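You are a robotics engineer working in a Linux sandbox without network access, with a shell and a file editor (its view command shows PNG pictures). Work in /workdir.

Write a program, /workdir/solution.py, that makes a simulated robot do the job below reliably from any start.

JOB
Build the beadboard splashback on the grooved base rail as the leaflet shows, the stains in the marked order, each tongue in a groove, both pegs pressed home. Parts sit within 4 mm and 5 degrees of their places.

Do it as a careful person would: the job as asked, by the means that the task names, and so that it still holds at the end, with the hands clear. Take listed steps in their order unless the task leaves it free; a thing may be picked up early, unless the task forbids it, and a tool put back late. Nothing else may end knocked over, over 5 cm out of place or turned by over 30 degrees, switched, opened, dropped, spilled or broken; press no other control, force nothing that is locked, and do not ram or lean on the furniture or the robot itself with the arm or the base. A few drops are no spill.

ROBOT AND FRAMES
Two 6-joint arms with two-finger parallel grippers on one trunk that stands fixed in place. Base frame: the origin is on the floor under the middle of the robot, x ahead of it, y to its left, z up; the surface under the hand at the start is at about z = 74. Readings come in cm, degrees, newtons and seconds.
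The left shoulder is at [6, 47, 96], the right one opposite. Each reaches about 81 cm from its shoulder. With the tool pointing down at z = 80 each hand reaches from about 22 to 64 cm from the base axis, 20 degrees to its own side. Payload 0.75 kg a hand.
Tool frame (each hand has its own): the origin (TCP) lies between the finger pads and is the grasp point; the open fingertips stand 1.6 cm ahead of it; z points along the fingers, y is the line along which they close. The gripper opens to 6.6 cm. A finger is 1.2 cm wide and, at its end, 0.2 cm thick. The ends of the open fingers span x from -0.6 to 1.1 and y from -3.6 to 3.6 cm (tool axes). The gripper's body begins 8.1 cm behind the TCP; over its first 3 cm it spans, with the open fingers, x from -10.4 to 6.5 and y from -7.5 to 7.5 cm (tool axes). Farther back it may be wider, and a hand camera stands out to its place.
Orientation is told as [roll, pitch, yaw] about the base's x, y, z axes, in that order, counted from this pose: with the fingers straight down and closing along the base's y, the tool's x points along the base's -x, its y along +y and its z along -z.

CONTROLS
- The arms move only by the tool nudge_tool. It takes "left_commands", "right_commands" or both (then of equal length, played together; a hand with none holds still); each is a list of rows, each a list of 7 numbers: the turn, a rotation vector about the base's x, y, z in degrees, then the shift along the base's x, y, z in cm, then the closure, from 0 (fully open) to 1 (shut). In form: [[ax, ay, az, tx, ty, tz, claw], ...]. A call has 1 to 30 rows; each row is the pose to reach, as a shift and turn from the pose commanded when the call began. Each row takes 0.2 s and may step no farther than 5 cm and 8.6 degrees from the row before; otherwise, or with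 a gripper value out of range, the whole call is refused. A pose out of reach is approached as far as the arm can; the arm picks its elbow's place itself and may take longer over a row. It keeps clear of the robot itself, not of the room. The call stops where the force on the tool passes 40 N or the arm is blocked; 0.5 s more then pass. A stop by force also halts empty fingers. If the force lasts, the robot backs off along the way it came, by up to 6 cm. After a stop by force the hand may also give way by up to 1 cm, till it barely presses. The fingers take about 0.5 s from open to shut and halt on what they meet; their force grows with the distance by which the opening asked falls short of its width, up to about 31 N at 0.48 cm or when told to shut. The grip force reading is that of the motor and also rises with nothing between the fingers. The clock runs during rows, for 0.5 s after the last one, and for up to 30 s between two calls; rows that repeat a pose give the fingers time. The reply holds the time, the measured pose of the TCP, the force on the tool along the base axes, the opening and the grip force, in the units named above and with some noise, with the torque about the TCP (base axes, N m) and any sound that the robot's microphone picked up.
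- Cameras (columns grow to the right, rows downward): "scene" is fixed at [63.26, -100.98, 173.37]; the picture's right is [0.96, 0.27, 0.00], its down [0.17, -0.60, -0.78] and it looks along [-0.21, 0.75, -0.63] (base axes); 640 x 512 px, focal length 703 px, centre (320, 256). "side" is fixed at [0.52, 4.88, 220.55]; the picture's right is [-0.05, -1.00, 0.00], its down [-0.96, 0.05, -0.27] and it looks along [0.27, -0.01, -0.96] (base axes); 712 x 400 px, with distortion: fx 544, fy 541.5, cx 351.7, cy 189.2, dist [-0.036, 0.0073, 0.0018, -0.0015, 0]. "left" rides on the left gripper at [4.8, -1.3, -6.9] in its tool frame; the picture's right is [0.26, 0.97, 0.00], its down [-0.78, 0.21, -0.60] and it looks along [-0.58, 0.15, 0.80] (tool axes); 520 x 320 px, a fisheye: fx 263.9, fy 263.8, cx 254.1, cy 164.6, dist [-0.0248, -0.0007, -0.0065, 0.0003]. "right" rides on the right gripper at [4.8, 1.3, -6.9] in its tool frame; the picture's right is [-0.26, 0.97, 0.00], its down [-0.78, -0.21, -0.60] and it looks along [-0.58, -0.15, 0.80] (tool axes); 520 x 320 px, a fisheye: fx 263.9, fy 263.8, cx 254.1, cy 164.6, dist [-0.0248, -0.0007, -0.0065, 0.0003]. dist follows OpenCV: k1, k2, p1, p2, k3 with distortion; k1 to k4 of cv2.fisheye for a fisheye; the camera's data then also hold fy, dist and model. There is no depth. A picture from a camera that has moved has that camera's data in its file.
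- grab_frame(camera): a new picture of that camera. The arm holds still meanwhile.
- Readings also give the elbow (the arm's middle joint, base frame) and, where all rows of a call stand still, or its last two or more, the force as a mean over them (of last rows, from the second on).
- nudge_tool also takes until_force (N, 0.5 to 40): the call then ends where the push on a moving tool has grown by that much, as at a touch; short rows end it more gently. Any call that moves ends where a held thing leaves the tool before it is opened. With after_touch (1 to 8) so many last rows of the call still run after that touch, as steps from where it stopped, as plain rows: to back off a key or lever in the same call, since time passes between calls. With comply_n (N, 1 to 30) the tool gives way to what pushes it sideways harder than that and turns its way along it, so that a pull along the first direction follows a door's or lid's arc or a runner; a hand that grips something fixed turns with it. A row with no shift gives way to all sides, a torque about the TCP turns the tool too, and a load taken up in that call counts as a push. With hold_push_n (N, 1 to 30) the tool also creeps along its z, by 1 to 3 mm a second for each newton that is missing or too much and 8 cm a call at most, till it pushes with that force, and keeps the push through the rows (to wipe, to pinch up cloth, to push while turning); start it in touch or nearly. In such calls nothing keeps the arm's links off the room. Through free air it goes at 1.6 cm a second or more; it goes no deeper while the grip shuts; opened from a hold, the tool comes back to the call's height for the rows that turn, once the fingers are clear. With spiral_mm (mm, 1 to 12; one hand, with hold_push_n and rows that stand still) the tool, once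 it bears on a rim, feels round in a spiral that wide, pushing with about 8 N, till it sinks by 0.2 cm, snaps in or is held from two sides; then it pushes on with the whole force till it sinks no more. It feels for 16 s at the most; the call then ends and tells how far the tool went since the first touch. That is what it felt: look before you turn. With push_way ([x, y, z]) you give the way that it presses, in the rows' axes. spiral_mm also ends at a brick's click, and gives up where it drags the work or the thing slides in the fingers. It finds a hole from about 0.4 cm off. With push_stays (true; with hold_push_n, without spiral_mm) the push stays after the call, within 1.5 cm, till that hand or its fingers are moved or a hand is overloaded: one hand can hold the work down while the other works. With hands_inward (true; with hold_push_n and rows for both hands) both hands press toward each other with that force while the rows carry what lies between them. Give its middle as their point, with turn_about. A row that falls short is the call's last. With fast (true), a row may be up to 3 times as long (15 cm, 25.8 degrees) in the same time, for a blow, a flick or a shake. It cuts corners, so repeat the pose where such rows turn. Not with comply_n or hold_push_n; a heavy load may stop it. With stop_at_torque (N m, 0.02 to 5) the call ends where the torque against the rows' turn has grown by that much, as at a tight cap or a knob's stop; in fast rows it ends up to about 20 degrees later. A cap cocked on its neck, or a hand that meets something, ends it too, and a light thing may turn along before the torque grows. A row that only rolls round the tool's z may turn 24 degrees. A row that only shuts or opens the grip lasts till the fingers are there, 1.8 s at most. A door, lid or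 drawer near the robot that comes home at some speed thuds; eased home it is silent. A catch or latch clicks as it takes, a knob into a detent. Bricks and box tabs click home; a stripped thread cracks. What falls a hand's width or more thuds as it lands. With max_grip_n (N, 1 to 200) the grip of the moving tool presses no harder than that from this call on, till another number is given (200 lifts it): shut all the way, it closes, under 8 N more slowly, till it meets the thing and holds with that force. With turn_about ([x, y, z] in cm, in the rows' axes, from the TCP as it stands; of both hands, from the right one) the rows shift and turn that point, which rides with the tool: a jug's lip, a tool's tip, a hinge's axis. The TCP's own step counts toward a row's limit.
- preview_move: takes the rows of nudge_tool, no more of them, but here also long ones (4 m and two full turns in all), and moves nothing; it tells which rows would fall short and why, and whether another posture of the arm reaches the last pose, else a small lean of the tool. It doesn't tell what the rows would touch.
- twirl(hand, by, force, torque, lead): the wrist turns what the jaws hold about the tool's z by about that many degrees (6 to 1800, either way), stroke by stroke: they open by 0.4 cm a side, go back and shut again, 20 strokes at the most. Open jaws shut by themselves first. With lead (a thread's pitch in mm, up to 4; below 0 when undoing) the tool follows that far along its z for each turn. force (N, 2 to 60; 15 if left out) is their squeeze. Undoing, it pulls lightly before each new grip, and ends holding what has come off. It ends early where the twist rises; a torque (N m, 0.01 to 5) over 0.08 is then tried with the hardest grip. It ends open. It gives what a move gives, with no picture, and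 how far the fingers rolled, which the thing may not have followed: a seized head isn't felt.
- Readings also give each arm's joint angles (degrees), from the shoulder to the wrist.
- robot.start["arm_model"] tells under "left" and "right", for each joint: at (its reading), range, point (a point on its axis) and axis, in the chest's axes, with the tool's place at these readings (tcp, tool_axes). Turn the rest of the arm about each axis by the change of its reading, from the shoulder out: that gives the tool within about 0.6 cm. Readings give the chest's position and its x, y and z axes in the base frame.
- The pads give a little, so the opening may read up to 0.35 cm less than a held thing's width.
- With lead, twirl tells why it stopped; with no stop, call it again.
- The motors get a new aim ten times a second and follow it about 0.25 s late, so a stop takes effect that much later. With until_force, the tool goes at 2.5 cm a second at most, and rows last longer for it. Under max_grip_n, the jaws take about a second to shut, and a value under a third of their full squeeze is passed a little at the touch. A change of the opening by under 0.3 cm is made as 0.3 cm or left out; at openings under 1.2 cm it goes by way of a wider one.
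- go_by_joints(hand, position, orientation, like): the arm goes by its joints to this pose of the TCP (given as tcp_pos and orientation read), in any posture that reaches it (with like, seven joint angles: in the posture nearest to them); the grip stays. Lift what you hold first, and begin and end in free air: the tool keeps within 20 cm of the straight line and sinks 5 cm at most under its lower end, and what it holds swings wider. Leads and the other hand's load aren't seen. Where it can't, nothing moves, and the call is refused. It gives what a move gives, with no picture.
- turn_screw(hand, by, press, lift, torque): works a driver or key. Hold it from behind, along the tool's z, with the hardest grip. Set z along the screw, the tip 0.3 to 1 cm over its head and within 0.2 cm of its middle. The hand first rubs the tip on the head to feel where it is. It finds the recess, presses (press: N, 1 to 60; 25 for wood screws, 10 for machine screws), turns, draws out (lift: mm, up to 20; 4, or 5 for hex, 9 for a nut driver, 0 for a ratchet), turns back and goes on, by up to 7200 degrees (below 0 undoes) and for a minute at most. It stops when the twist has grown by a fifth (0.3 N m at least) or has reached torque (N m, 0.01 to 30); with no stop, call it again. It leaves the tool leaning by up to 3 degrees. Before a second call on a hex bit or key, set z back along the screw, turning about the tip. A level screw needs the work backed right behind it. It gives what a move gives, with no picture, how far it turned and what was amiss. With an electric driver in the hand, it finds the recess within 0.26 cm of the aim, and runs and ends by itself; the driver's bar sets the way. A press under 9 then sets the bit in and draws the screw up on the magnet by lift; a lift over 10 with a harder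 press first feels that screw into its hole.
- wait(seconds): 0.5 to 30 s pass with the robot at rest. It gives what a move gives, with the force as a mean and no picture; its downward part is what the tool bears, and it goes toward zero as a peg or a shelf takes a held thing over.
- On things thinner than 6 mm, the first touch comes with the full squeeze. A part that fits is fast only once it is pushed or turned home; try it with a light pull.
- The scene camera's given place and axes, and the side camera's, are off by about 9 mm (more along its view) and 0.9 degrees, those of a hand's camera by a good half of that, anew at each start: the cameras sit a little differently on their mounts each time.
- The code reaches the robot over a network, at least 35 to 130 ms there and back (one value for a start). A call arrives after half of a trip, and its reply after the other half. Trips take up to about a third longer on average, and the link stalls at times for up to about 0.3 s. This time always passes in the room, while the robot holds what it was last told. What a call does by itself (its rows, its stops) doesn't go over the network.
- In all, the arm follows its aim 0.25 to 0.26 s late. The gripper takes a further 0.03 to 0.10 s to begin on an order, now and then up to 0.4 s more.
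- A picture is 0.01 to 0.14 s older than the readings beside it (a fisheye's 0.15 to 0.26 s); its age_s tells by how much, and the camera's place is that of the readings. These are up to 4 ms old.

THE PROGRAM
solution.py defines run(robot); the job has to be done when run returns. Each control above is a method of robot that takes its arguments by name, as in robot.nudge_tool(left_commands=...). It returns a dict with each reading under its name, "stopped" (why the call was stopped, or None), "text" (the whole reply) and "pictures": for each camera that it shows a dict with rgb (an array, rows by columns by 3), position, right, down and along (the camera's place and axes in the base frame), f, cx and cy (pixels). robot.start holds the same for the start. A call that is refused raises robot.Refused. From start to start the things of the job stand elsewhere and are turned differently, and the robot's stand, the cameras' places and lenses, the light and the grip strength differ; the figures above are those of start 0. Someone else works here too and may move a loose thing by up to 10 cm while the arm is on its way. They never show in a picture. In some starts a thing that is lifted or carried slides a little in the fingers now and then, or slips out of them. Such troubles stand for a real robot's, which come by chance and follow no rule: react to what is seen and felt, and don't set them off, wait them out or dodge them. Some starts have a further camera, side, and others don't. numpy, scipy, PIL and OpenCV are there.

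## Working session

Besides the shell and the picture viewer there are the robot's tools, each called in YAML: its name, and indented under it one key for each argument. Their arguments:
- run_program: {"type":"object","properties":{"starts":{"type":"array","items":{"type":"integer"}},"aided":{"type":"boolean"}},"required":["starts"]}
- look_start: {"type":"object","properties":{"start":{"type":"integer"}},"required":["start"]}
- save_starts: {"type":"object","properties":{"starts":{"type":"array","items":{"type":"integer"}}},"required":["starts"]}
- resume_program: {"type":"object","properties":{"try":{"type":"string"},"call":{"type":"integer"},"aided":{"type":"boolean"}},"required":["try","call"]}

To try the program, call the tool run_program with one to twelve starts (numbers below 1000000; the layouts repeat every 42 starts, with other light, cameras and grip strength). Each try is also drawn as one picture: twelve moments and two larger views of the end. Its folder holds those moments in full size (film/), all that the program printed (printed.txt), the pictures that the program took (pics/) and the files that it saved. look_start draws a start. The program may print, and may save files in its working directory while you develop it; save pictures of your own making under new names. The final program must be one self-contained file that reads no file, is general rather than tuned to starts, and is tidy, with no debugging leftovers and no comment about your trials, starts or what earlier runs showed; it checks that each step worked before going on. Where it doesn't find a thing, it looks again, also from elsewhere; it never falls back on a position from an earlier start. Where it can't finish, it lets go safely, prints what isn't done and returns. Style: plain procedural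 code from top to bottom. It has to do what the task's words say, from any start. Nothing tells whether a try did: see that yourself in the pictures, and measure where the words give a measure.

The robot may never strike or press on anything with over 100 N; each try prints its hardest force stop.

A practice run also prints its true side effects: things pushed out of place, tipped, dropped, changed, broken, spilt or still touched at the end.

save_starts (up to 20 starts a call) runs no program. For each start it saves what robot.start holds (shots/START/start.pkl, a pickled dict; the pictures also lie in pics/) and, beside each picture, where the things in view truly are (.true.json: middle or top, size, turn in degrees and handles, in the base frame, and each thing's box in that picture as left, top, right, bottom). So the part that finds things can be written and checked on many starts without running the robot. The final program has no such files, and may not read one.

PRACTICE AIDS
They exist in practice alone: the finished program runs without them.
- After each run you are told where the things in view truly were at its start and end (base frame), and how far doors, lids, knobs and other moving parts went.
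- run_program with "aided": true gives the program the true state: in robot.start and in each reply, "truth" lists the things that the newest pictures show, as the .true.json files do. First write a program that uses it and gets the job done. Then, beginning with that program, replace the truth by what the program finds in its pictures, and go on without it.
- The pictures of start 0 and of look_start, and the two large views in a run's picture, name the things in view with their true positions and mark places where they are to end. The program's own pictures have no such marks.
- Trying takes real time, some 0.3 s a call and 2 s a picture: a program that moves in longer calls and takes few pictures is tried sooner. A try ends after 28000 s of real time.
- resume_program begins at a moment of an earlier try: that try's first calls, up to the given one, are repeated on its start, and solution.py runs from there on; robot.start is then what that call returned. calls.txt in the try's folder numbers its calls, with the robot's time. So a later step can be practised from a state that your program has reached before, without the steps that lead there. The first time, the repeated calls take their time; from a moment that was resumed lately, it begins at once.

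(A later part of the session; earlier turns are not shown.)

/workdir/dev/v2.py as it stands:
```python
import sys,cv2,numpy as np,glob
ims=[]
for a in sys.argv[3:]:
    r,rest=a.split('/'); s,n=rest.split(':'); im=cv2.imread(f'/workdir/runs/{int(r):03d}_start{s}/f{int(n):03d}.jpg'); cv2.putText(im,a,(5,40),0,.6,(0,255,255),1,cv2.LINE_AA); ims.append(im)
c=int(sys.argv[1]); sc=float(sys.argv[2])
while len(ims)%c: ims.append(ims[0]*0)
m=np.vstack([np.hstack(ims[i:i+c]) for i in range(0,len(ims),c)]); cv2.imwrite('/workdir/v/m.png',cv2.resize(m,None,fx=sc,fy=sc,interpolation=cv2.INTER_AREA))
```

run_program:
  starts: [140,141,144,145,148,152,153,154,156,157,160,162]

```text
start 140: the program ran to its end; ended at 1693 s after 667 calls; force stops 0; side effects: none; picture: runs/031_start140/film.png
truly, at the start (base frame, cm): bare pine board middle [51.6, 38.1, 82.5], turned -90.0 degrees; honey pine board middle [34.8, -30.5, 82.5], turned -90.0 degrees; bare pine board middle [57.2, -30.5, 82.5], turned -90.0 degrees; honey pine board middle [34.8, 40.5, 82.5], turned -90.0 degrees; walnut pine board middle [46.0, 40.5, 82.5], turned -90.0 degrees; walnut pine board middle [51.6, -32.9, 82.5], turned -90.0 degrees; honey pine board middle [40.4, -32.9, 82.5], turned -90.0 degrees; bare pine board middle [40.4, 38.1, 82.5], turned -90.0 degrees; honey pine board middle [57.2, 40.5, 82.5], turned -90.0 degrees; bare pine board middle [46.0, -30.5, 82.5], turned -90.0 degrees; tongued post middle [32.4, 22.8, 75.3], turned 173.0 degrees; grooved post middle [37.7, -13.2, 75.3], turned 12.0 degrees; cap rail middle [45.8, 7.9, 75.1], turned -92.0 degrees; locking peg middle [30.5, 6.2, 74.8], turned -169.0 degrees; locking peg middle [66.4, 10.4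, 74.8], turned -154.0 degrees
truly, at the end (base frame, cm): bare pine board middle [54.5, 14.9, 84.6], turned -90.0 degrees; honey pine board middle [54.5, 10.5, 84.6], turned -90.0 degrees; bare pine board middle [54.5, -15.9, 84.6], turned -90.0 degrees; honey pine board middle [54.5, 19.3, 84.6], turned -90.0 degrees; walnut pine board middle [54.5, 6.1, 84.6], turned -90.0 degrees; walnut pine board middle [54.5, 1.7, 84.6], turned -90.0 degrees; honey pine board middle [54.5, -2.7, 84.6], turned -90.0 degrees; bare pine board middle [54.5, 23.7, 84.6], turned -90.0 degrees; honey pine board middle [54.5, -11.5, 84.6], turned -90.0 degrees; bare pine board middle [54.5, -7.1, 84.6], turned -90.0 degrees; tongued post middle [54.5, 27.8, 83.8], turned -90.0 degrees; grooved post middle [54.5, -19.9, 83.8], turned -90.0 degrees; cap rail middle [54.5, 4.1, 92.7], turned -90.0 degrees; locking peg middle [54.5, -19.9, 93.1], turned -114.0 degrees; locking peg middle [54.5, 28.0, 93.1], turned -136.0 degrees
The splashback is built.
['74s the grooved post is no longer where it was']

start 141: the program ran to its end; ended at 1376 s after 449 calls; force stops 0; side effects: none; picture: runs/031_start141/film.png
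truly, at the start (base frame, cm): bare pine board middle [46.6, 23.1, 82.5], turned -90.0 degrees; honey pine board middle [29.8, -45.5, 82.5], turned -90.0 degrees; bare pine board middle [52.2, -45.5, 82.5], turned -90.0 degrees; honey pine board middle [29.8, 25.5, 82.5], turned -90.0 degrees; walnut pine board middle [41.0, 25.5, 82.5], turned -90.0 degrees; walnut pine board middle [46.6, -47.9, 82.5], turned -90.0 degrees; honey pine board middle [35.4, -47.9, 82.5], turned -90.0 degrees; bare pine board middle [35.4, 23.1, 82.5], turned -90.0 degrees; honey pine board middle [52.2, 25.5, 82.5], turned -90.0 degrees; bare pine board middle [41.0, -45.5, 82.5], turned -90.0 degrees; tongued post middle [38.6, -0.4, 75.3], turned 172.0 degrees; grooved post middle [30.2, -26.3, 75.3], turned 8.0 degrees; cap rail middle [63.6, -25.0, 75.1], turned -85.0 degrees; locking peg middle [37.7, -32.7, 74.8], turned 104.0 degrees; locking peg middle [39.2, -16.1, 74.8], turned -82.0 degrees
truly, at the end (base frame, cm): bare pine board middle [46.6, 23.1, 82.5], turned -90.0 degrees; honey pine board middle [29.8, -45.5, 82.5], turned -90.0 degrees; bare pine board middle [52.2, -45.5, 82.5], turned -90.0 degrees; honey pine board middle [29.8, 25.5, 82.5], turned -90.0 degrees; walnut pine board middle [41.0, 25.5, 82.5], turned -90.0 degrees; walnut pine board middle [46.6, -47.9, 82.5], turned -90.0 degrees; honey pine board middle [35.4, -47.9, 82.5], turned -90.0 degrees; bare pine board middle [35.4, 23.1, 82.5], turned -90.0 degrees; honey pine board middle [52.2, 25.5, 82.5], turned -90.0 degrees; bare pine board middle [41.0, -45.5, 82.5], turned -90.0 degrees; tongued post middle [40.3, 5.1, 75.3], turned -179.0 degrees; grooved post middle [30.2, -26.3,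 75.3], turned 8.0 degrees; cap rail middle [37.5, -6.9, 75.8], turned -89.0 degrees; locking peg middle [25.6, -36.9, 74.8], turned -15.0 degrees; locking peg middle [25.6, -2.8, 74.8], turned -14.0 degrees
Not done: left post, board 1, board 2, board 3, board 4, board 5, board 6, board 7, board 8, board 9, board 10, right post, cap, left peg, right peg (the cap is no longer where it was).
['326s the cap is nowhere to be seen', '407s the tongued post is nowhere to be seen', '508s the tongued post is nowhere to be seen', '608s the tongued post is nowhere to be seen', '707s the tongued post is nowhere to be seen', '805s the tongued post is nowhere to be seen', '933s the cap is no longer where it was', '1045s the fingers missed the cap', '1098s the cap is no longer where it was', '1135s the cap is no longer where it was', '1167s the cap is no longer where it was', '1199s the cap is n

start 144: the program ran to its end; ended at 1673 s after 683 calls; force stops 0; side effects: none; picture: runs/031_start144/film.png
truly, at the start (base frame, cm): bare pine board middle [51.6, 38.1, 82.5], turned -90.0 degrees; honey pine board middle [34.8, -30.5, 82.5], turned -90.0 degrees; bare pine board middle [57.2, -30.5, 82.5], turned -90.0 degrees; honey pine board middle [34.8, 40.5, 82.5], turned -90.0 degrees; walnut pine board middle [46.0, 40.5, 82.5], turned -90.0 degrees; walnut pine board middle [51.6, -32.9, 82.5], turned -90.0 degrees; honey pine board middle [40.4, -32.9, 82.5], turned -90.0 degrees; bare pine board middle [40.4, 38.1, 82.5], turned -90.0 degrees; honey pine board middle [57.2, 40.5, 82.5], turned -90.0 degrees; bare pine board middle [46.0, -30.5, 82.5], turned -90.0 degrees; tongued post middle [33.0, 25.7, 75.3], turned -168.0 degrees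; grooved post middle [34.3, -13.1, 75.3], turned 0.0 degrees; cap rail middle [42.9, 5.2, 75.1], turned -86.0 degrees; locking peg middle [50.3, -6.3, 74.8], turned -152.0 degrees; locking peg middle [28.0, -7.5, 74.8], turned 111.0 degrees
truly, at the end (base frame, cm): bare pine board middle [54.5, 14.9, 84.6], turned -90.0 degrees; honey pine board middle [54.5, 10.5, 84.6], turned -90.0 degrees; bare pine board middle [54.5, -15.9, 84.6], turned -90.0 degrees; honey pine board middle [54.5, 19.3, 84.6], turned -90.0 degrees; walnut pine board middle [54.5, 6.1, 84.6], turned -90.0 degrees; walnut pine board middle [54.5, 1.7, 84.6], turned -90.0 degrees; honey pine board middle [54.5, -2.7, 84.6], turned -90.0 degrees; bare pine board middle [54.5, 23.7, 84.6], turned -90.0 degrees; honey pine board middle [54.5, -11.5, 84.6], turned -90.0 degrees; bare pine board middle [54.5, -7.1, 84.6], turned -90.0 degrees; tongued post middle [54.5, 27.7, 83.8], turned -90.0 degrees; grooved post middle [54.5, -19.9, 83.8], turned -90.0 degrees; cap rail middle [54.5, 4.0, 92.7], turned -90.0 degrees; locking peg middle [54.5, 27.9, 93.1], turned 58.0 degrees; locking peg middle [54.5, -19.9, 93.1], turned -129.0 degrees
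The splashback is built.
[]

start 145: the program ran to its end; ended at 1469 s after 560 calls; force stops 0; side effects: none; picture: runs/031_start145/film.png
truly, at the start (base frame, cm): bare pine board middle [51.6, 38.1, 82.5], turned -90.0 degrees; honey pine board middle [34.8, -30.5, 82.5], turned -90.0 degrees; bare pine board middle [57.2, -30.5, 82.5], turned -90.0 degrees; honey pine board middle [34.8, 40.5, 82.5], turned -90.0 degrees; walnut pine board middle [46.0, 40.5, 82.5], turned -90.0 degrees; walnut pine board middle [51.6, -32.9, 82.5], turned -90.0 degrees; honey pine board middle [40.4, -32.9, 82.5], turned -90.0 degrees; bare pine board middle [40.4, 38.1, 82.5], turned -90.0 degrees; honey pine board middle [57.2, 40.5, 82.5], turned -90.0 degrees; bare pine board middle [46.0, -30.5, 82.5], turned -90.0 degrees; tongued post middle [30.1, 19.7, 75.3], turned 177.0 degrees; grooved post middle [32.6, -13.2, 75.3], turned 0.0 degrees; cap rail middle [41.5, 2.5, 75.1], turned -86.0 degrees; locking peg middle [59.1, 3.8, 74.8], turned -17.0 degrees; locking peg middle [49.0, 31.0, 74.8], turned -166.0 degrees
truly, at the end (base frame, cm): bare pine board middle [54.5, 14.9, 84.6], turned -90.0 degrees; honey pine board middle [54.5, 10.5, 84.6], turned -90.0 degrees; bare pine board middle [57.2, -30.5, 82.5], turned -90.0 degrees; honey pine board middle [54.5, 19.3, 84.6], turned -91.0 degrees; walnut pine board middle [54.5, 6.1, 84.6], turned -90.0 degrees; walnut pine board middle [54.5, 1.6, 84.6], turned -90.0 degrees; honey pine board middle [34.6, 32.1, 78.7], turned 90.0 degrees; bare pine board middle [54.5, 23.7, 84.6], turned -90.0 degrees; honey pine board middle [57.2, 40.5, 82.5], turned -90.0 degrees;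 bare pine board middle [46.0, -30.5, 82.5], turned -90.0 degrees; tongued post middle [54.5, 27.7, 83.8], turned -90.0 degrees; grooved post middle [32.6, -13.2, 75.3], turned 0.0 degrees; cap rail middle [41.5, 2.5, 75.1], turned -86.0 degrees; locking peg middle [37.5, -4.1, 74.8], turned -153.0 degrees; locking peg middle [35.8, 14.3, 74.8], turned -6.0 degrees
Not done: board 7, board 8, board 9, board 10, right post, cap, left peg, right peg (the fingers missed the board).
['258s the arm did not get where it was sent', '1090s the board slipped out of the fingers', '1202s the fingers missed the board', '1326s the fingers missed the board', '1345s the fingers missed the board', '1364s the fingers missed the board', '1382s the fingers missed the board', '1403s the fingers missed the board', '1424s the fingers missed the board', '1444s the fingers missed the board', '1463s the fingers missed the board', '1463s the fingers missed the board']

start 148: the program ran to its end; ended at 2124 s after 852 calls; force stops 0; side effects: none; picture: runs/031_start148/film.png
truly, at the start (base frame, cm): bare pine board middle [46.6, 28.1, 82.5], turned -90.0 degrees; honey pine board middle [29.8, -40.5, 82.5], turned -90.0 degrees; bare pine board middle [52.2, -40.5, 82.5], turned -90.0 degrees; honey pine board middle [29.8, 30.5, 82.5], turned -90.0 degrees; walnut pine board middle [41.0, 30.5, 82.5], turned -90.0 degrees; walnut pine board middle [46.6, -42.9, 82.5], turned -90.0 degrees; honey pine board middle [35.4, -42.9, 82.5], turned -90.0 degrees; bare pine board middle [35.4, 28.1, 82.5], turned -90.0 degrees; honey pine board middle [52.2, 30.5, 82.5], turned -90.0 degrees; bare pine board middle [41.0, -40.5, 82.5], turned -90.0 degrees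; tongued post middle [38.5, -0.9, 75.3], turned -158.0 degrees; grooved post middle [36.8, -20.9, 75.3], turned -5.0 degrees; cap rail middle [62.1, -22.3, 75.1], turned 83.0 degrees; locking peg middle [56.1, 8.6, 74.8], turned -139.0 degrees; locking peg middle [31.3, 12.7, 74.8], turned 45.0 degrees
truly, at the end (base frame, cm): bare pine board middle [49.5, 4.9, 84.6], turned -90.0 degrees; honey pine board middle [49.5, 0.5, 84.6], turned -90.0 degrees; bare pine board middle [49.5, -25.9, 84.6], turned -90.0 degrees; honey pine board middle [49.5, 9.3, 84.6], turned -90.0 degrees; walnut pine board middle [49.5, -3.9, 84.6], turned -90.0 degrees; walnut pine board middle [49.5, -8.3, 84.6], turned -90.0 degrees; honey pine board middle [49.5, -12.7, 84.6], turned -90.0 degrees; bare pine board middle [49.5, 13.7, 84.6], turned -90.0 degrees; honey pine board middle [49.5, -21.5, 84.6], turned -90.0 degrees; bare pine board middle [49.5, -17.1, 84.6], turned -90.0 degrees; tongued post middle [49.5, 17.7, 83.8], turned -90.0 degrees; grooved post middle [49.5, -29.8, 83.8], turned -90.0 degrees; cap rail middle [49.5, -5.9, 92.7], turned 90.0 degrees; locking peg middle [49.5, -29.9, 93.1], turned 37.0 degrees; locking peg middle [49.5, 18.0, 93.1], turned 81.0 degrees
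The splashback is built.
['192s the peg is no longer where it was']

start 152: the program ran to its end; ended at 377 s after 139 calls; force stops 0; side effects: none; picture: runs/031_start152/film.png
truly, at the start (base frame, cm): bare pine board middle [46.6, 43.1, 82.5], turned -90.0 degrees; honey pine board middle [29.8, -25.5, 82.5], turned -90.0 degrees; bare pine board middle [52.2, -25.5, 82.5], turned -90.0 degrees; honey pine board middle [29.8, 45.5, 82.5], turned -90.0 degrees; walnut pine board middle [41.0, 45.5, 82.5], turned -90.0 degrees; walnut pine board middle [46.6, -27.9, 82.5], turned -90.0 degrees; honey pine board middle [35.4, -27.9, 82.5], turned -90.0 degrees; bare pine board middle [35.4, 43.1, 82.5], turned -90.0 degrees; honey pine board middle [52.2, 45.5, 82.5], turned -90.0 degrees; bare pine board middle [41.0, -25.5, 82.5], turned -90.0 degrees; tongued post middle [41.2, 19.1, 75.3], turned -176.0 degrees; grooved post middle [33.6, -5.4, 75.3], turned 0.0 degrees; cap rail middle [62.1, 21.0, 75.1], turned -91.0 degrees; locking peg middle [53.4, 31.5, 74.8], turned -169.0 degrees; locking peg middle [53.3, 25.8, 75.1], turned -115.0 degrees
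truly, at the end (base frame, cm): bare pine board middle [46.6, 43.1, 82.5], turned -90.0 degrees; honey pine board middle [29.8, -25.5, 82.5], turned -90.0 degrees; bare pine board middle [52.2, -25.5, 82.5], turned -90.0 degrees; honey pine board middle [29.7, 45.4, 82.5], turned -90.0 degrees; walnut pine board middle [41.0, 45.5, 82.5], turned -90.0 degrees; walnut pine board middle [46.6, -27.9, 82.5], turned -90.0 degrees; honey pine board middle [35.4, -27.9, 82.5], turned -90.0 degrees; bare pine board middle [35.4, 43.1, 82.5], turned -90.0 degrees; honey pine board middle [52.2, 45.5, 82.5], turned -90.0 degrees; bare pine board middle [41.0, -25.5, 82.5], turned -90.0 degrees; tongued post middle [41.2, 19.1, 75.3], turned -176.0 degrees; grooved post middle [28.4, -8.2, 75.3], turned -1.0 degrees; cap rail middle [34.7, 12.2, 75.1], turned -87.0 degrees; locking peg middle [52.0, 38.5, 75.9], turned 95.0 degrees
Not done: left post, board 1, board 2, board 3, board 4, board 5, board 6, board 7, board 8, board 9, board 10, right post, cap, left peg, right peg (a peg lies where it cannot be swept from).
['296s the peg is nowhere to be seen', '321s a peg lies where it cannot be swept from']

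start 153: the program ran to its end; ended at 1883 s after 822 calls; force stops 0; side effects: none; picture: runs/031_start153/film.png
truly, at the start (base frame, cm): bare pine board middle [46.6, 38.1, 82.5], turned -90.0 degrees; honey pine board middle [29.8, -30.5, 82.5], turned -90.0 degrees; bare pine board middle [52.2, -30.5, 82.5], turned -90.0 degrees; honey pine board middle [29.8, 40.5, 82.5], turned -90.0 degrees; walnut pine board middle [41.0, 40.5, 82.5], turned -90.0 degrees; walnut pine board middle [46.6, -32.9, 82.5], turned -90.0 degrees; honey pine board middle [35.4, -32.9, 82.5], turned -90.0 degrees; bare pine board middle [35.4, 38.1, 82.5], turned -90.0 degrees; honey pine board middle [52.2, 40.5, 82.5], turned -90.0 degrees; bare pine board middle [41.0, -30.5, 82.5], turned -90.0 degrees; tongued post middle [29.3, 23.2, 75.3], turned -177.0 degrees; grooved post middle [30.6, -12.4, 75.3], turned 26.0 degrees; cap rail middle [42.0, 2.2, 75.1], turned -93.0 degrees; locking peg middle [37.1, 32.5, 74.8], turned 94.0 degrees; locking peg middle [63.7, 13.5, 74.8], turned -42.0 degrees
truly, at the end (base frame, cm): bare pine board middle [49.5, 14.9, 84.6], turned -90.0 degrees; honey pine board middle [49.5, 10.5, 84.6], turned -90.0 degrees; bare pine board middle [49.5, -15.9, 84.6], turned -90.0 degrees; honey pine board middle [49.5, 19.3, 84.6], turned -90.0 degrees; walnut pine board middle [49.5, 6.1, 84.6], turned -90.0 degrees; walnut pine board middle [49.5, 1.7, 84.6], turned -90.0 degrees; honey pine board middle [49.5, -2.7, 84.6], turned -90.0 degrees; bare pine board middle [49.5, 23.7, 84.6], turned -90.0 degrees; honey pine board middle [49.5, -11.5, 84.6], turned -90.0 degrees; bare pine board middle [49.5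, -7.1, 84.6], turned -90.0 degrees; tongued post middle [49.5, 27.7, 83.8], turned -90.0 degrees; grooved post middle [49.5, -19.9, 83.8], turned -90.0 degrees; cap rail middle [49.5, 4.0, 92.7], turned -90.0 degrees; locking peg middle [49.5, 28.0, 93.1], turned -154.0 degrees; locking peg middle [39.8, -20.8, 74.8], turned -95.0 degrees
The splashback is built.
['749s a board does not go onto the tongue', '855s a board does not go onto the tongue', '1829s the peg has turned in the fingers']

start 154: the program ran to its end; ended at 1880 s after 762 calls; force stops 0; side effects: none; picture: runs/031_start154/film.png
truly, at the start (base frame, cm): bare pine board middle [51.6, 28.1, 82.5], turned -90.0 degrees; honey pine board middle [34.8, -40.5, 82.5], turned -90.0 degrees; bare pine board middle [57.2, -40.5, 82.5], turned -90.0 degrees; honey pine board middle [34.8, 30.5, 82.5], turned -90.0 degrees; walnut pine board middle [46.0, 30.5, 82.5], turned -90.0 degrees; walnut pine board middle [51.6, -42.9, 82.5], turned -90.0 degrees; honey pine board middle [40.4, -42.9, 82.5], turned -90.0 degrees; bare pine board middle [40.4, 28.1, 82.5], turned -90.0 degrees; honey pine board middle [57.2, 30.5, 82.5], turned -90.0 degrees; bare pine board middle [46.0, -40.5, 82.5], turned -90.0 degrees; tongued post middle [31.7, 11.4, 75.3], turned -170.0 degrees; grooved post middle [32.4, -22.0, 75.3], turned -7.0 degrees; cap rail middle [39.9, -6.5, 75.1], turned -93.0 degrees; locking peg middle [47.5, -6.3, 74.8], turned 135.0 degrees
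truly, at the end (base frame, cm): bare pine board middle [54.5, 4.9, 84.6], turned -90.0 degrees; honey pine board middle [54.5, 0.5, 84.6], turned -90.0 degrees; bare pine board middle [54.5, -25.9, 84.6], turned -90.0 degrees; honey pine board middle [54.5, 9.3, 84.6], turned -90.0 degrees; walnut pine board middle [54.5, -3.9, 84.6], turned -90.0 degrees; walnut pine board middle [54.5, -8.3, 84.6], turned -90.0 degrees; honey pine board middle [54.5, -12.7, 84.6], turned -90.0 degrees; bare pine board middle [54.5, 13.7, 84.6], turned -90.0 degrees; honey pine board middle [54.5, -21.5, 84.6], turned -90.0 degrees; bare pine board middle [54.5, -17.1, 84.6], turned -90.0 degrees; tongued post middle [54.5, 17.8, 83.8], turned -90.0 degrees; grooved post middle [54.5, -29.9, 83.8], turned -90.0 degrees; cap rail middle [54.5, -6.0, 92.7], turned -90.0 degrees; locking peg middle [54.5, -29.9, 93.1], turned 158.0 degrees; locking peg middle [54.5, 18.0, 93.1], turned 122.0 degrees
The splashback is built.
[]

start 156: the program ran to its end; ended at 1784 s after 731 calls; force stops 0; side effects: none; picture: runs/031_start156/film.png
truly, at the start (base frame, cm): bare pine board middle [51.6, 28.1, 82.5], turned -90.0 degrees; honey pine board middle [34.8, -40.5, 82.5], turned -90.0 degrees; bare pine board middle [57.2, -40.5, 82.5], turned -90.0 degrees; honey pine board middle [34.8, 30.5, 82.5], turned -90.0 degrees; walnut pine board middle [46.0, 30.5, 82.5], turned -90.0 degrees; walnut pine board middle [51.6, -42.9, 82.5], turned -90.0 degrees; honey pine board middle [40.4, -42.9, 82.5], turned -90.0 degrees; bare pine board middle [40.4, 28.1, 82.5], turned -90.0 degrees; honey pine board middle [57.2, 30.5, 82.5], turned -90.0 degrees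; bare pine board middle [46.0, -40.5, 82.5], turned -90.0 degrees; tongued post middle [31.4, 9.9, 75.3], turned -171.0 degrees; grooved post middle [37.2, -20.3, 75.3], turned 27.0 degrees; cap rail middle [65.5, -24.6, 75.1], turned -86.0 degrees; locking peg middle [50.6, 10.4, 74.8], turned 143.0 degrees; locking peg middle [44.9, 14.8, 74.8], turned 145.0 degrees
truly, at the end (base frame, cm): bare pine board middle [54.5, 4.9, 84.6], turned -90.0 degrees; honey pine board middle [54.5, 0.5, 84.6], turned -90.0 degrees; bare pine board middle [54.5, -26.0, 84.6], turned -90.0 degrees; honey pine board middle [54.5, 9.3, 84.6], turned -90.0 degrees; walnut pine board middle [54.5, -3.9, 84.6], turned -90.0 degrees; walnut pine board middle [54.5, -8.3, 84.6], turned -90.0 degrees; honey pine board middle [54.5, -12.7, 84.6], turned -90.0 degrees; bare pine board middle [54.5, 13.7, 84.6], turned -90.0 degrees; honey pine board middle [54.5, -21.6, 84.6], turned -90.0 degrees; bare pine board middle [54.5, -17.2, 84.6], turned -90.0 degrees; tongued post middle [54.5, 17.7, 83.8], turned -90.0 degrees; grooved post middle [54.5, -29.9, 83.8], turned -90.0 degrees; cap rail middle [54.5, -6.0, 92.7], turned -90.0 degrees; locking peg middle [54.5, -29.9, 93.1], turned 54.0 degrees; locking peg middle [54.5, 18.0, 93.1], turned -161.0 degrees
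The splashback is built.
[]

start 157: the program ran to its end; ended at 1913 s after 753 calls; force stops 0; side effects: none; picture: runs/031_start157/film.png
truly, at the start (base frame, cm): bare pine board middle [51.6, 38.1, 82.5], turned -90.0 degrees; honey pine board middle [34.8, -30.5, 82.5], turned -90.0 degrees; bare pine board middle [57.2, -30.5, 82.5], turned -90.0 degrees; honey pine board middle [34.8, 40.5, 82.5], turned -90.0 degrees; walnut pine board middle [46.0, 40.5, 82.5], turned -90.0 degrees; walnut pine board middle [51.6, -32.9, 82.5], turned -90.0 degrees; honey pine board middle [40.4, -32.9, 82.5], turned -90.0 degrees; bare pine board middle [40.4, 38.1, 82.5], turned -90.0 degrees; honey pine board middle [57.2, 40.5, 82.5], turned -90.0 degrees; bare pine board middle [46.0, -30.5, 82.5], turned -90.0 degrees; tongued post middle [32.2, 21.2, 75.3], turned 177.0 degrees; grooved post middle [31.6, -11.4, 75.3], turned 5.0 degrees; cap rail middle [39.6, 6.4, 75.1], turned -92.0 degrees; locking peg middle [64.5, 3.9, 74.8], turned 85.0 degrees; locking peg middle [48.2, 6.2, 74.8], turned -174.0 degrees
truly, at the end (base frame, cm): bare pine board middle [54.5, 14.9, 84.6], turned -90.0 degrees; honey pine board middle [54.5, 10.5, 84.6], turned -90.0 degrees; bare pine board middle [54.5, -15.9, 84.6], turned -90.0 degrees; honey pine board middle [54.5, 19.3, 84.6], turned -90.0 degrees; walnut pine board middle [54.5, 6.1, 84.6], turned -90.0 degrees; walnut pine board middle [54.5, 1.7, 84.6], turned -90.0 degrees; honey pine board middle [54.5, -2.7, 84.6], turned -90.0 degrees; bare pine board middle [54.5, 23.7, 84.6], turned -90.0 degrees; honey pine board middle [54.5, -11.5, 84.6], turned -90.0 degrees;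 bare pine board middle [54.5, -7.1, 84.6], turned -90.0 degrees; tongued post middle [54.5, 27.8, 83.8], turned -90.0 degrees; grooved post middle [54.5, -19.9, 83.8], turned -90.0 degrees; cap rail middle [54.5, 4.0, 92.7], turned -90.0 degrees; locking peg middle [54.5, -19.9, 93.1], turned 119.0 degrees; locking peg middle [54.5, 28.0, 93.1], turned 95.0 degrees
The splashback is built.
[]

start 160: the program ran to its end; ended at 1646 s after 684 calls; force stops 0; side effects: none; picture: runs/031_start160/film.png
truly, at the start (base frame, cm): bare pine board middle [51.6, 38.1, 82.5], turned -90.0 degrees; honey pine board middle [34.8, -30.5, 82.5], turned -90.0 degrees; bare pine board middle [57.2, -30.5, 82.5], turned -90.0 degrees; honey pine board middle [34.8, 40.5, 82.5], turned -90.0 degrees; walnut pine board middle [46.0, 40.5, 82.5], turned -90.0 degrees; walnut pine board middle [51.6, -32.9, 82.5], turned -90.0 degrees; honey pine board middle [40.4, -32.9, 82.5], turned -90.0 degrees; bare pine board middle [40.4, 38.1, 82.5], turned -90.0 degrees; honey pine board middle [57.2, 40.5, 82.5], turned -90.0 degrees; bare pine board middle [46.0, -30.5, 82.5], turned -90.0 degrees; tongued post middle [31.2, 20.7, 75.3], turned 175.0 degrees; grooved post middle [31.2, -11.3, 75.3], turned -2.0 degrees; cap rail middle [41.3, 1.2, 75.1], turned -85.0 degrees; locking peg middle [48.8, 26.3, 74.8], turned 18.0 degrees; locking peg middle [65.8, -10.4, 74.8], turned 36.0 degrees
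truly, at the end (base frame, cm): bare pine board middle [54.5, 14.9, 84.6], turned -90.0 degrees; honey pine board middle [54.5, 10.5, 84.6], turned -90.0 degrees; bare pine board middle [54.5, -15.9, 84.6], turned -90.0 degrees; honey pine board middle [54.5, 19.3, 84.6], turned -90.0 degrees; walnut pine board middle [54.5, 6.1, 84.6], turned -90.0 degrees; walnut pine board middle [54.5, 1.7, 84.6], turned -90.0 degrees; honey pine board middle [54.5, -2.7, 84.6], turned -90.0 degrees; bare pine board middle [54.5, 23.7, 84.6], turned -90.0 degrees; honey pine board middle [54.5, -11.5, 84.6], turned -90.0 degrees; bare pine board middle [54.5, -7.1, 84.6], turned -90.0 degrees; tongued post middle [54.5, 27.7, 83.8], turned -90.0 degrees; grooved post middle [54.5, -19.9, 83.8], turned -90.0 degrees; cap rail middle [54.5, 4.0, 92.7], turned -90.0 degrees; locking peg middle [54.5, 28.0, 93.1], turned 47.0 degrees; locking peg middle [54.5, -19.9, 93.1], turned -96.0 degrees
The splashback is built.
['106s the peg is no longer where it was']

start 162: the program ran to its end; ended at 396 s after 135 calls; force stops 0; side effects: none; picture: runs/031_start162/film.png
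truly, at the start (base frame, cm): bare pine board middle [51.6, 38.1, 82.5], turned -90.0 degrees; honey pine board middle [34.8, -30.5, 82.5], turned -90.0 degrees; bare pine board middle [57.2, -30.5, 82.5], turned -90.0 degrees; honey pine board middle [34.8, 40.5, 82.5], turned -90.0 degrees; walnut pine board middle [46.0, 40.5, 82.5], turned -90.0 degrees; walnut pine board middle [51.6, -32.9, 82.5], turned -90.0 degrees; honey pine board middle [40.4, -32.9, 82.5], turned -90.0 degrees; bare pine board middle [40.4, 38.1, 82.5], turned -90.0 degrees; honey pine board middle [57.2, 40.5, 82.5], turned -90.0 degrees; bare pine board middle [46.0, -30.5, 82.5], turned -90.0 degrees; tongued post middle [35.1, 24.8, 75.3], turned 162.0 degrees; grooved post middle [31.3, -13.7, 75.3], turned 4.0 degrees; cap rail middle [44.4, 2.6, 75.1], turned -92.0 degrees; locking peg middle [61.4, -1.4, 74.8], turned 109.0 degrees; locking peg middle [61.9, -11.6, 74.8], turned 175.0 degrees
truly, at the end (base frame, cm): bare pine board middle [51.6, 38.1, 82.5], turned -90.0 degrees; honey pine board middle [65.5, 3.9, 74.6], turned -17.0 degrees; bare pine board middle [57.2, -30.5, 82.5], turned -90.0 degrees; honey pine board middle [34.8, 40.5, 82.5], turned -90.0 degrees; walnut pine board middle [46.0, 40.5, 82.5], turned -90.0 degrees; walnut pine board middle [51.6, -32.9, 82.5], turned -90.0 degrees; honey pine board middle [40.4, -32.9, 82.5], turned -90.0 degrees; bare pine board middle [40.4, 38.1, 82.5], turned -90.0 degrees; honey pine board middle [57.2, 40.5, 82.5], turned -90.0 degrees; bare pine board middle [46.0, -30.5, 82.5], turned -90.0 degrees; tongued post middle [35.1, 24.8, 75.3], turned 162.0 degrees; grooved post middle [31.3, -13.7, 75.3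], turned 4.0 degrees; cap rail middle [42.3, 7.7, 75.1], turned -93.0 degrees; locking peg middle [65.2, 12.2, 74.8], turned -17.0 degrees; locking peg middle [61.9, -11.6, 74.8], turned 175.0 degrees
Not done: left post, board 1, board 2, board 3, board 4, board 5, board 6, board 7, board 8, board 9, board 10, right post, cap, left peg, right peg (a peg lies where it cannot be swept from).
['298s the board slipped out of the fingers', '352s the board is no longer where it was', '396s a peg lies where it cannot be swept from']
```

```bash
cd /workdir; grep -v " fit " runs/031_start141/log.txt | cut -c1-190 | head -60
```

```text
[0s c0] > build .
[50s c26] find cap@[14.3 14.1  1.2] True [0. 0. 1.] [1]
[50s c26] find grooved post@[ 15.3 -19.3   1.3] True [-0.  1.  0.] [2]
[50s c26] find grooved post@[-10.5 -10.7   1.3] True [0. 1. 0.] [3]
[50s c26] find peg@[  5.2 -10.4   0.8] True [ 0.  1. -0.] [4]
[50s c26] find peg@[ 21.7 -11.8   0.8] True [ 0.  1. -0.] [5]
[50s c26] saved s01
[50s c26] > settle_groove grooved post@[ 15.3 -19.3   1.3]
[73s c28] groove -1.0 0.275455 7
[73s c28] saved s02
[73s c28] > settle_tongue tongued post@[-10.5 -10.7   1.3]
[81s c32] turned False
[81s c32] marks ['bare', 'honey', 'bare', 'honey', 'walnut', 'walnut', 'honey', 'bare', 'honey', 'bare']
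[81s c32] things fixture@[-0.  0.  0.]:fixed board/honey@[-36.5 -19.7   8.5]:rack board/bare@[-34.1 -14.1   8.5]:rack board/walnut@[-36.5  -8.5   8.5]:rack board/bare@[-34.1  -2.9   8.5]:rac
[81s c32] saved s03
[81s c32] > park_cap cap@[14.3 14.1  1.2]
[81s c32] > park_post tongued post@[-10.5 -10.7   1.3] .
[81s c32] > lay_down tongued post@[-10.5 -10.7   1.3] . .
[107s c33] > pick_up left tongued post@[-10.5 -10.7   1.3] .
[123s c40]   shut [-0.08  0.11 -0.09  0.35  0.27 -0.44] [3.96]
[132s c46] > park_peg peg@[  5.2 -10.4   0.8] .
[132s c46] > lay_down peg@[  5.2 -10.4   0.8] . . .
[151s c47]   peggrasp 0 0 0
[151s c47] > pick_up right peg@[  5.2 -10.4   0.8] .
[163s c55]   shut [ 0.03 -0.05  0.01 -0.23 -0.16  0.1 ] [1.46]
[175s c61] > park_peg peg@[ 21.7 -11.8   0.8] .
[175s c61] > lay_down peg@[ 21.7 -11.8   0.8] . . .
[175s c61]   peggrasp 0 0 10
[175s c61] > pick_up right peg@[ 21.7 -11.8   0.8] .
[199s c68]   shut [ 0.    0.01  0.01  0.01  0.02 -0.09] [1.46]
[214s c75] > lay_down cap@[14.3 14.1  1.2] . .
[214s c75] > pick_up right cap@[14.3 14.1  1.2] .
[227s c81]   shut [ 0.03  0.01 -0.03  0.06 -0.12  0.05] [3.56]
[240s c87] > search cap@[ -3.4 -11.9   1.2]
[250s c91] GONE tongued post@[-14.9 -18.    1.4] 23
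[264s c96] find cap@[ -3.4 -11.9   1.2] False [0. 0. 1.] [24]
[326s c124] find cap@[ -3.4 -11.9   1.2] False [0. 0. 1.] [25]
[326s c124]   !! search Setback the cap is nowhere to be seen ['search:2277']
[326s c124] > recover
[326s c124] > search tongued post@[-14.9 -18.    1.4]
[349s c131] find tongued post@[-14.9 -18.    1.4] False [0. 1. 0.] [26]
[407s c156] find tongued post@[-14.9 -18.    1.4] False [0. 1. 0.] [27]
[407s c156]   !! search Setback the tongued post is nowhere to be seen ['search:2277']
[407s c156] > recover
[407s c156] > search tongued post@[-14.9 -18.    1.4]
[450s c163] find tongued post@[-14.9 -18.    1.4] False [0. 1. 0.] [28]
[508s c188] find tongued post@[-14.9 -18.    1.4] False [0. 1. 0.] [29]
[508s c188]   !! search Setback the tongued post is nowhere to be seen ['search:2277']
[508s c188] > recover
[508s c188] > search tongued post@[-14.9 -18.    1.4]
[550s c195] find tongued post@[-14.9 -18.    1.4] False [0. 1. 0.] [30]
[608s c220] find tongued post@[-14.9 -18.    1.4] False [0. 1. 0.] [31]
[608s c220]   !! search Setback the tongued post is nowhere to be seen ['search:2277']
[608s c220] > recover
[608s c220] > search tongued post@[-14.9 -18.    1.4]
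[649s c227] find tongued post@[-14.9 -18.    1.4] False [0. 1. 0.] [32]
[707s c252] find tongued post@[-14.9 -18.    1.4] False [0. 1. 0.] [33]
[707s c252]   !! search Setback the tongued post is nowhere to be seen ['search:2277']
[707s c252] > recover
[707s c252] > search tongued post@[-14.9 -18.    1.4]
```

```bash
cd /workdir; sed -n '/1090s/,/1345s/p' runs/031_start145/log.txt | cut -c1-170; grep -B6 -A3 "258s.*!!" runs/031_start145/log.txt | cut -c1-220; grep -B4 "1090s.*STOP" runs/031_start145/log.txt | cut -c1-200
```

```text
[1090s c420] STOP stopped in row 3 (right hand): the held thing left the tool; the commanded  [[18.0, -8.0, 0.0, 85.0, -0.0, 85.0, 0.0], [6.0, 8.0, 0.0, 111.0, 49.0, 70.0
[1090s c420]   !! set_board Setback the board slipped out of the fingers ['set_board:1832', 'lower_in:1703', 'hold_over:1692', 'carry_to:1661', 'travel:864', 'glide:2575'
[1090s c420] > recover
[1093s c422] > search board/honey@[ 33.6 -13.3  15.7]
[1115s c431] find board/honey@[ 48.3 -14.    4.3] True [0.96 0.   0.27] [90]
[1115s c431] > settle_groove board/honey@[ 48.3 -14.    4.3]
[1128s c433] fit board table [91] 0.88 L86 [-0.09 -0.02  0.04 -0.14  0.11  0.07]
[1128s c433] groove 1.0 1.2518909 92
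[1133s c434] > set_board board/honey@[ 48.2 -14.    4.2] 6
[1133s c434] > pick_up right board/honey@[ 48.2 -14.    4.2] .
[1157s c437] fit board table [93] 0.68 L100 [-0.05 -0.09  0.01  0.11  0.26  1.65]
[1157s c437] fit board table [94] 0.70 L101 [-0.25 -0.1   0.23  0.16 -0.08  2.04]
[1162s c440]   shut [-0.14 -0.25 -0.07 -0.04  0.16  0.03] [1.06]
[1163s c441] > hand_over right . .
[1182s c447] fit board hand [95, 96] 0.59 L169 [ 0.79 -0.11  0.04 -0.15  0.43  0.17]
[1182s c447] fit board hand [97, 98] 0.58 L169 [ 0.79 -0.11  0.12 -0.19  0.46  0.12]
[1182s c447] fit board hand [99, 100] 0.58 L168 [ 0.79 -0.11  0.37 -0.22  0.55  0.11]
[1195s c451] fit board hand [101] 0.54 L64 [ 0.13 -0.01  0.09 -0.04 -0.22 -0.18]
[1202s c456]   !! hand_over Setback the fingers missed the board ['hand_over:1636', 'close_on:1553']
[1202s c456] > recover
[1207s c457] > set_aside board/honey@[ -3.9 -12.7  35.3]
[1207s c457] > rack_again board/honey@[ -3.9 -12.7  35.3]
[1207s c457] > hand_over right . .
[1228s c463] fit board hand [102, 103] 0.50 L165 [0.1  0.16 0.06 1.11 0.01 0.02]
[1228s c463] fit board hand [104, 105] 0.52 L157 [0.1  0.17 0.07 1.16 0.   0.04]
[1228s c463] fit board hand [106, 107] 0.62 L167 [ 0.09 -0.11 -0.07 -0.21  0.36  0.55]
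[1239s c467] fit board hand [108] 0.64 L72 [-0.45  0.24 -0.02  1.33  1.06  0.23]
[1244s c470]   shut [ 0.05 -0.06 -0.04 -0.21  0.13  0.13] [1.06]
[1280s c482] fit board hand [109, 110] 0.62 L104 [-0.01 -0.09  0.04 -0.84  0.74  0.17]
[1280s c482] fit board hand [111, 112] 0.62 L103 [-0.04 -0.1   0.12 -0.61  0.12  0.2 ]
[1280s c482] fit board hand [113, 114] 0.59 L102 [-0.01 -0.09  0.28 -0.88  0.9   0.15]
[1292s c489]   follow True [ 0.    0.11  0.04  0.01 -0.15 -0.36] [-4.   3.3  2.9]
[1292s c490] fit board hand [115] 0.73 L27 [-0.08  0.   -0.01  0.37 -1.08  0.03]
[1292s c490] fit board hand [116] 0.77 L27 [ 0.    0.   -0.06  0.06 -2.86 -0.07]
[1292s c490] fit board hand [117] 0.76 L26 [ 0.04  0.   -0.09  0.   -3.06 -0.07]
[1295s c492] > set_board board/honey@[-36.5 -19.7   8.5] 6
[1304s c493] > pick_up left board/honey@[-36.5 -19.7   8.5] .
[1318s c497] fit board rack [118] 0.45 L64 [-0.05 -0.4  -0.    1.88 -0.   -0.41]
[1326s c502]   !! pick_up Setback the fingers missed the board ['pick_up:1588', 'close_on:1553']
[1326s c502] > recover
[1331s c503] > set_board board/honey@[-36.5 -20.1   8.5] 6
[1331s c503] > pick_up left board/honey@[-36.5 -20.1   8.5] .
[1338s c505] fit board rack [119] 0.09 L63 [ 0.03 -0.23  0.01  0.22  0.02  0.01]
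[1345s c510]   !! pick_up Setback the fingers missed the board ['pick_up:1588', 'close_on:1553']
[182s c67] > search peg@[-5.9  4.2  8.4]
[197s c74] find peg@[-4.5  7.2  0.8] True [ 0.  1. -0.] [23]
[213s c78] fit board hand [24, 25] 0.82 L164 [-0.07 -0.13 -0.02  0.12 -0.17 -0.08]
[232s c83] > search peg@[-10.1   9.7   8.4]
[247s c90] find peg@[-8.  12.8  0.8] True [-0.  1. -0.] [26]
[247s c90] > hand_over left . .
[258s c91]   !! hand_over Setback the arm did not get where it was sent ['hand_over:1631', 'travel:864', 'glide:2575', 'glide:843', 'send:823']
[258s c91] > recover
[258s c91] > sweep_peg board/honey@[-8.2 -1.9 24.2] peg@[-8.  12.8  0.8]
[258s c91] > hand_over left . .
[1067s c410] > set_board board/honey@[ 36.9 -14.1   8.5] 6
[1073s c411] > pick_up right board/honey@[ 36.9 -14.1   8.5] .
[1082s c415] fit board rack [89] 1.00 L52 [-0.06  0.02  0.   -0.09  0.1   0.12]
[1086s c418]   shut [-0.01  0.03 -0.12 -0.    0.06 -0.04] [1.06]
[1090s c420] STOP stopped in row 3 (right hand): the held thing left the tool; the commanded  [[18.0, -8.0, 0.0, 85.0, -0.0, 85.0, 0.0], [6.0, 8.0, 0.0, 111.0, 49.0, 70.0, -106.0]]
```

```bash
cd /workdir; sed -n '/107s c33/,/264s c96/p' runs/031_start141/log.txt | grep "fit\|GONE\|SOUND" | cut -c1-150;  python3 dev/v2.py 3 0.8 31/141:14 31/141:20 31/141:21 31/141:23 31/141:24 31/141:27
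```

```text
[118s c37] fit tongued post table [14] 0.99 L99 [-0.    0.01  0.23 -0.02 -0.08  0.02]
[132s c46] fit tongued post table [15] 0.96 L102 [-0.02  0.02 -0.09 -0.02  0.81  0.03]
[156s c50] fit peg table [16] 0.87 L52 [ 0.09 -0.   -0.13  0.   -1.61  0.  ]
[175s c61] fit peg table [17] 0.90 L51 [-0.01 -0.    0.16  0.    0.44 -0.  ]
[193s c63] fit peg table [18] 0.88 L52 [-0.08 -0.   -0.05  0.   -0.46 -0.  ]
[214s c75] fit peg table [19] 0.91 L51 [-0.04 -0.    0.14 -0.    0.24  0.  ]
[222s c78] fit cap table [20] 0.98 L106 [-0.13 -0.01 -0.02 -0.03  0.06  0.01]
[240s c87] fit cap table [21] 0.49 L105 [-0.    0.86 -0.    0.   -0.    0.85]
[240s c87] fit cap table [22] 0.49 L106 [ 0.18  0.86 -0.    0.   -0.    0.84]
[250s c91] GONE tongued post@[-14.9 -18.    1.4] 23
```

View /workdir/v/m.png

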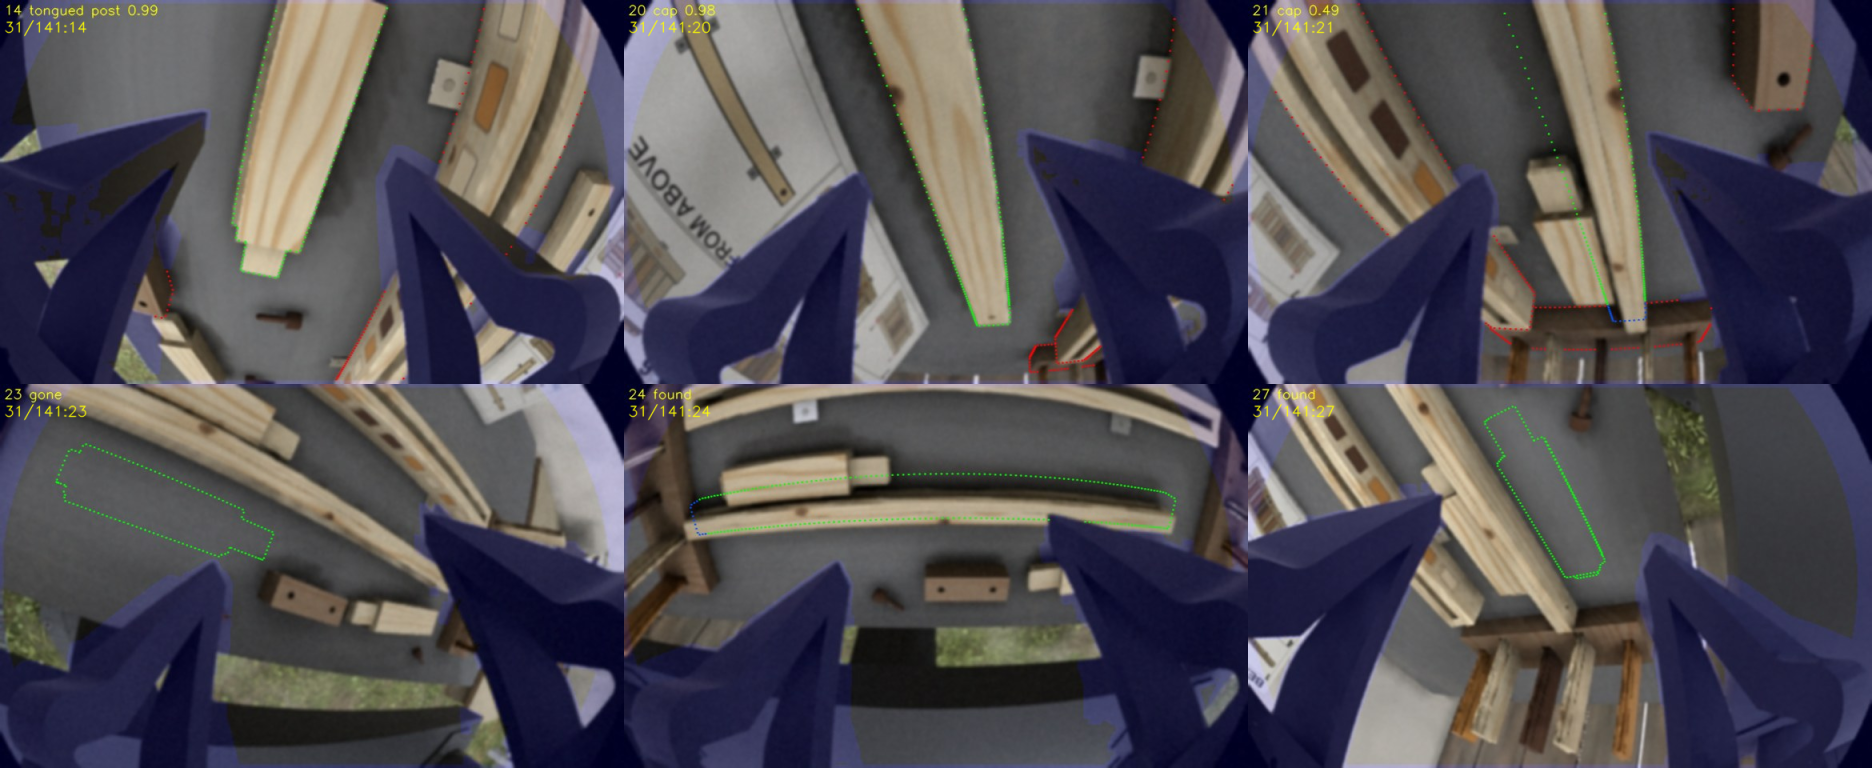

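```bash
cd /workdir; python3 dev/v2.py 4 0.62 31/145:90 31/145:91 31/145:93 31/145:95 31/145:96 31/145:101 31/145:106 31/145:107 31/145:108 31/145:109 31/145:110 31/145:117 31/145:118
```

```text
(no output)
```

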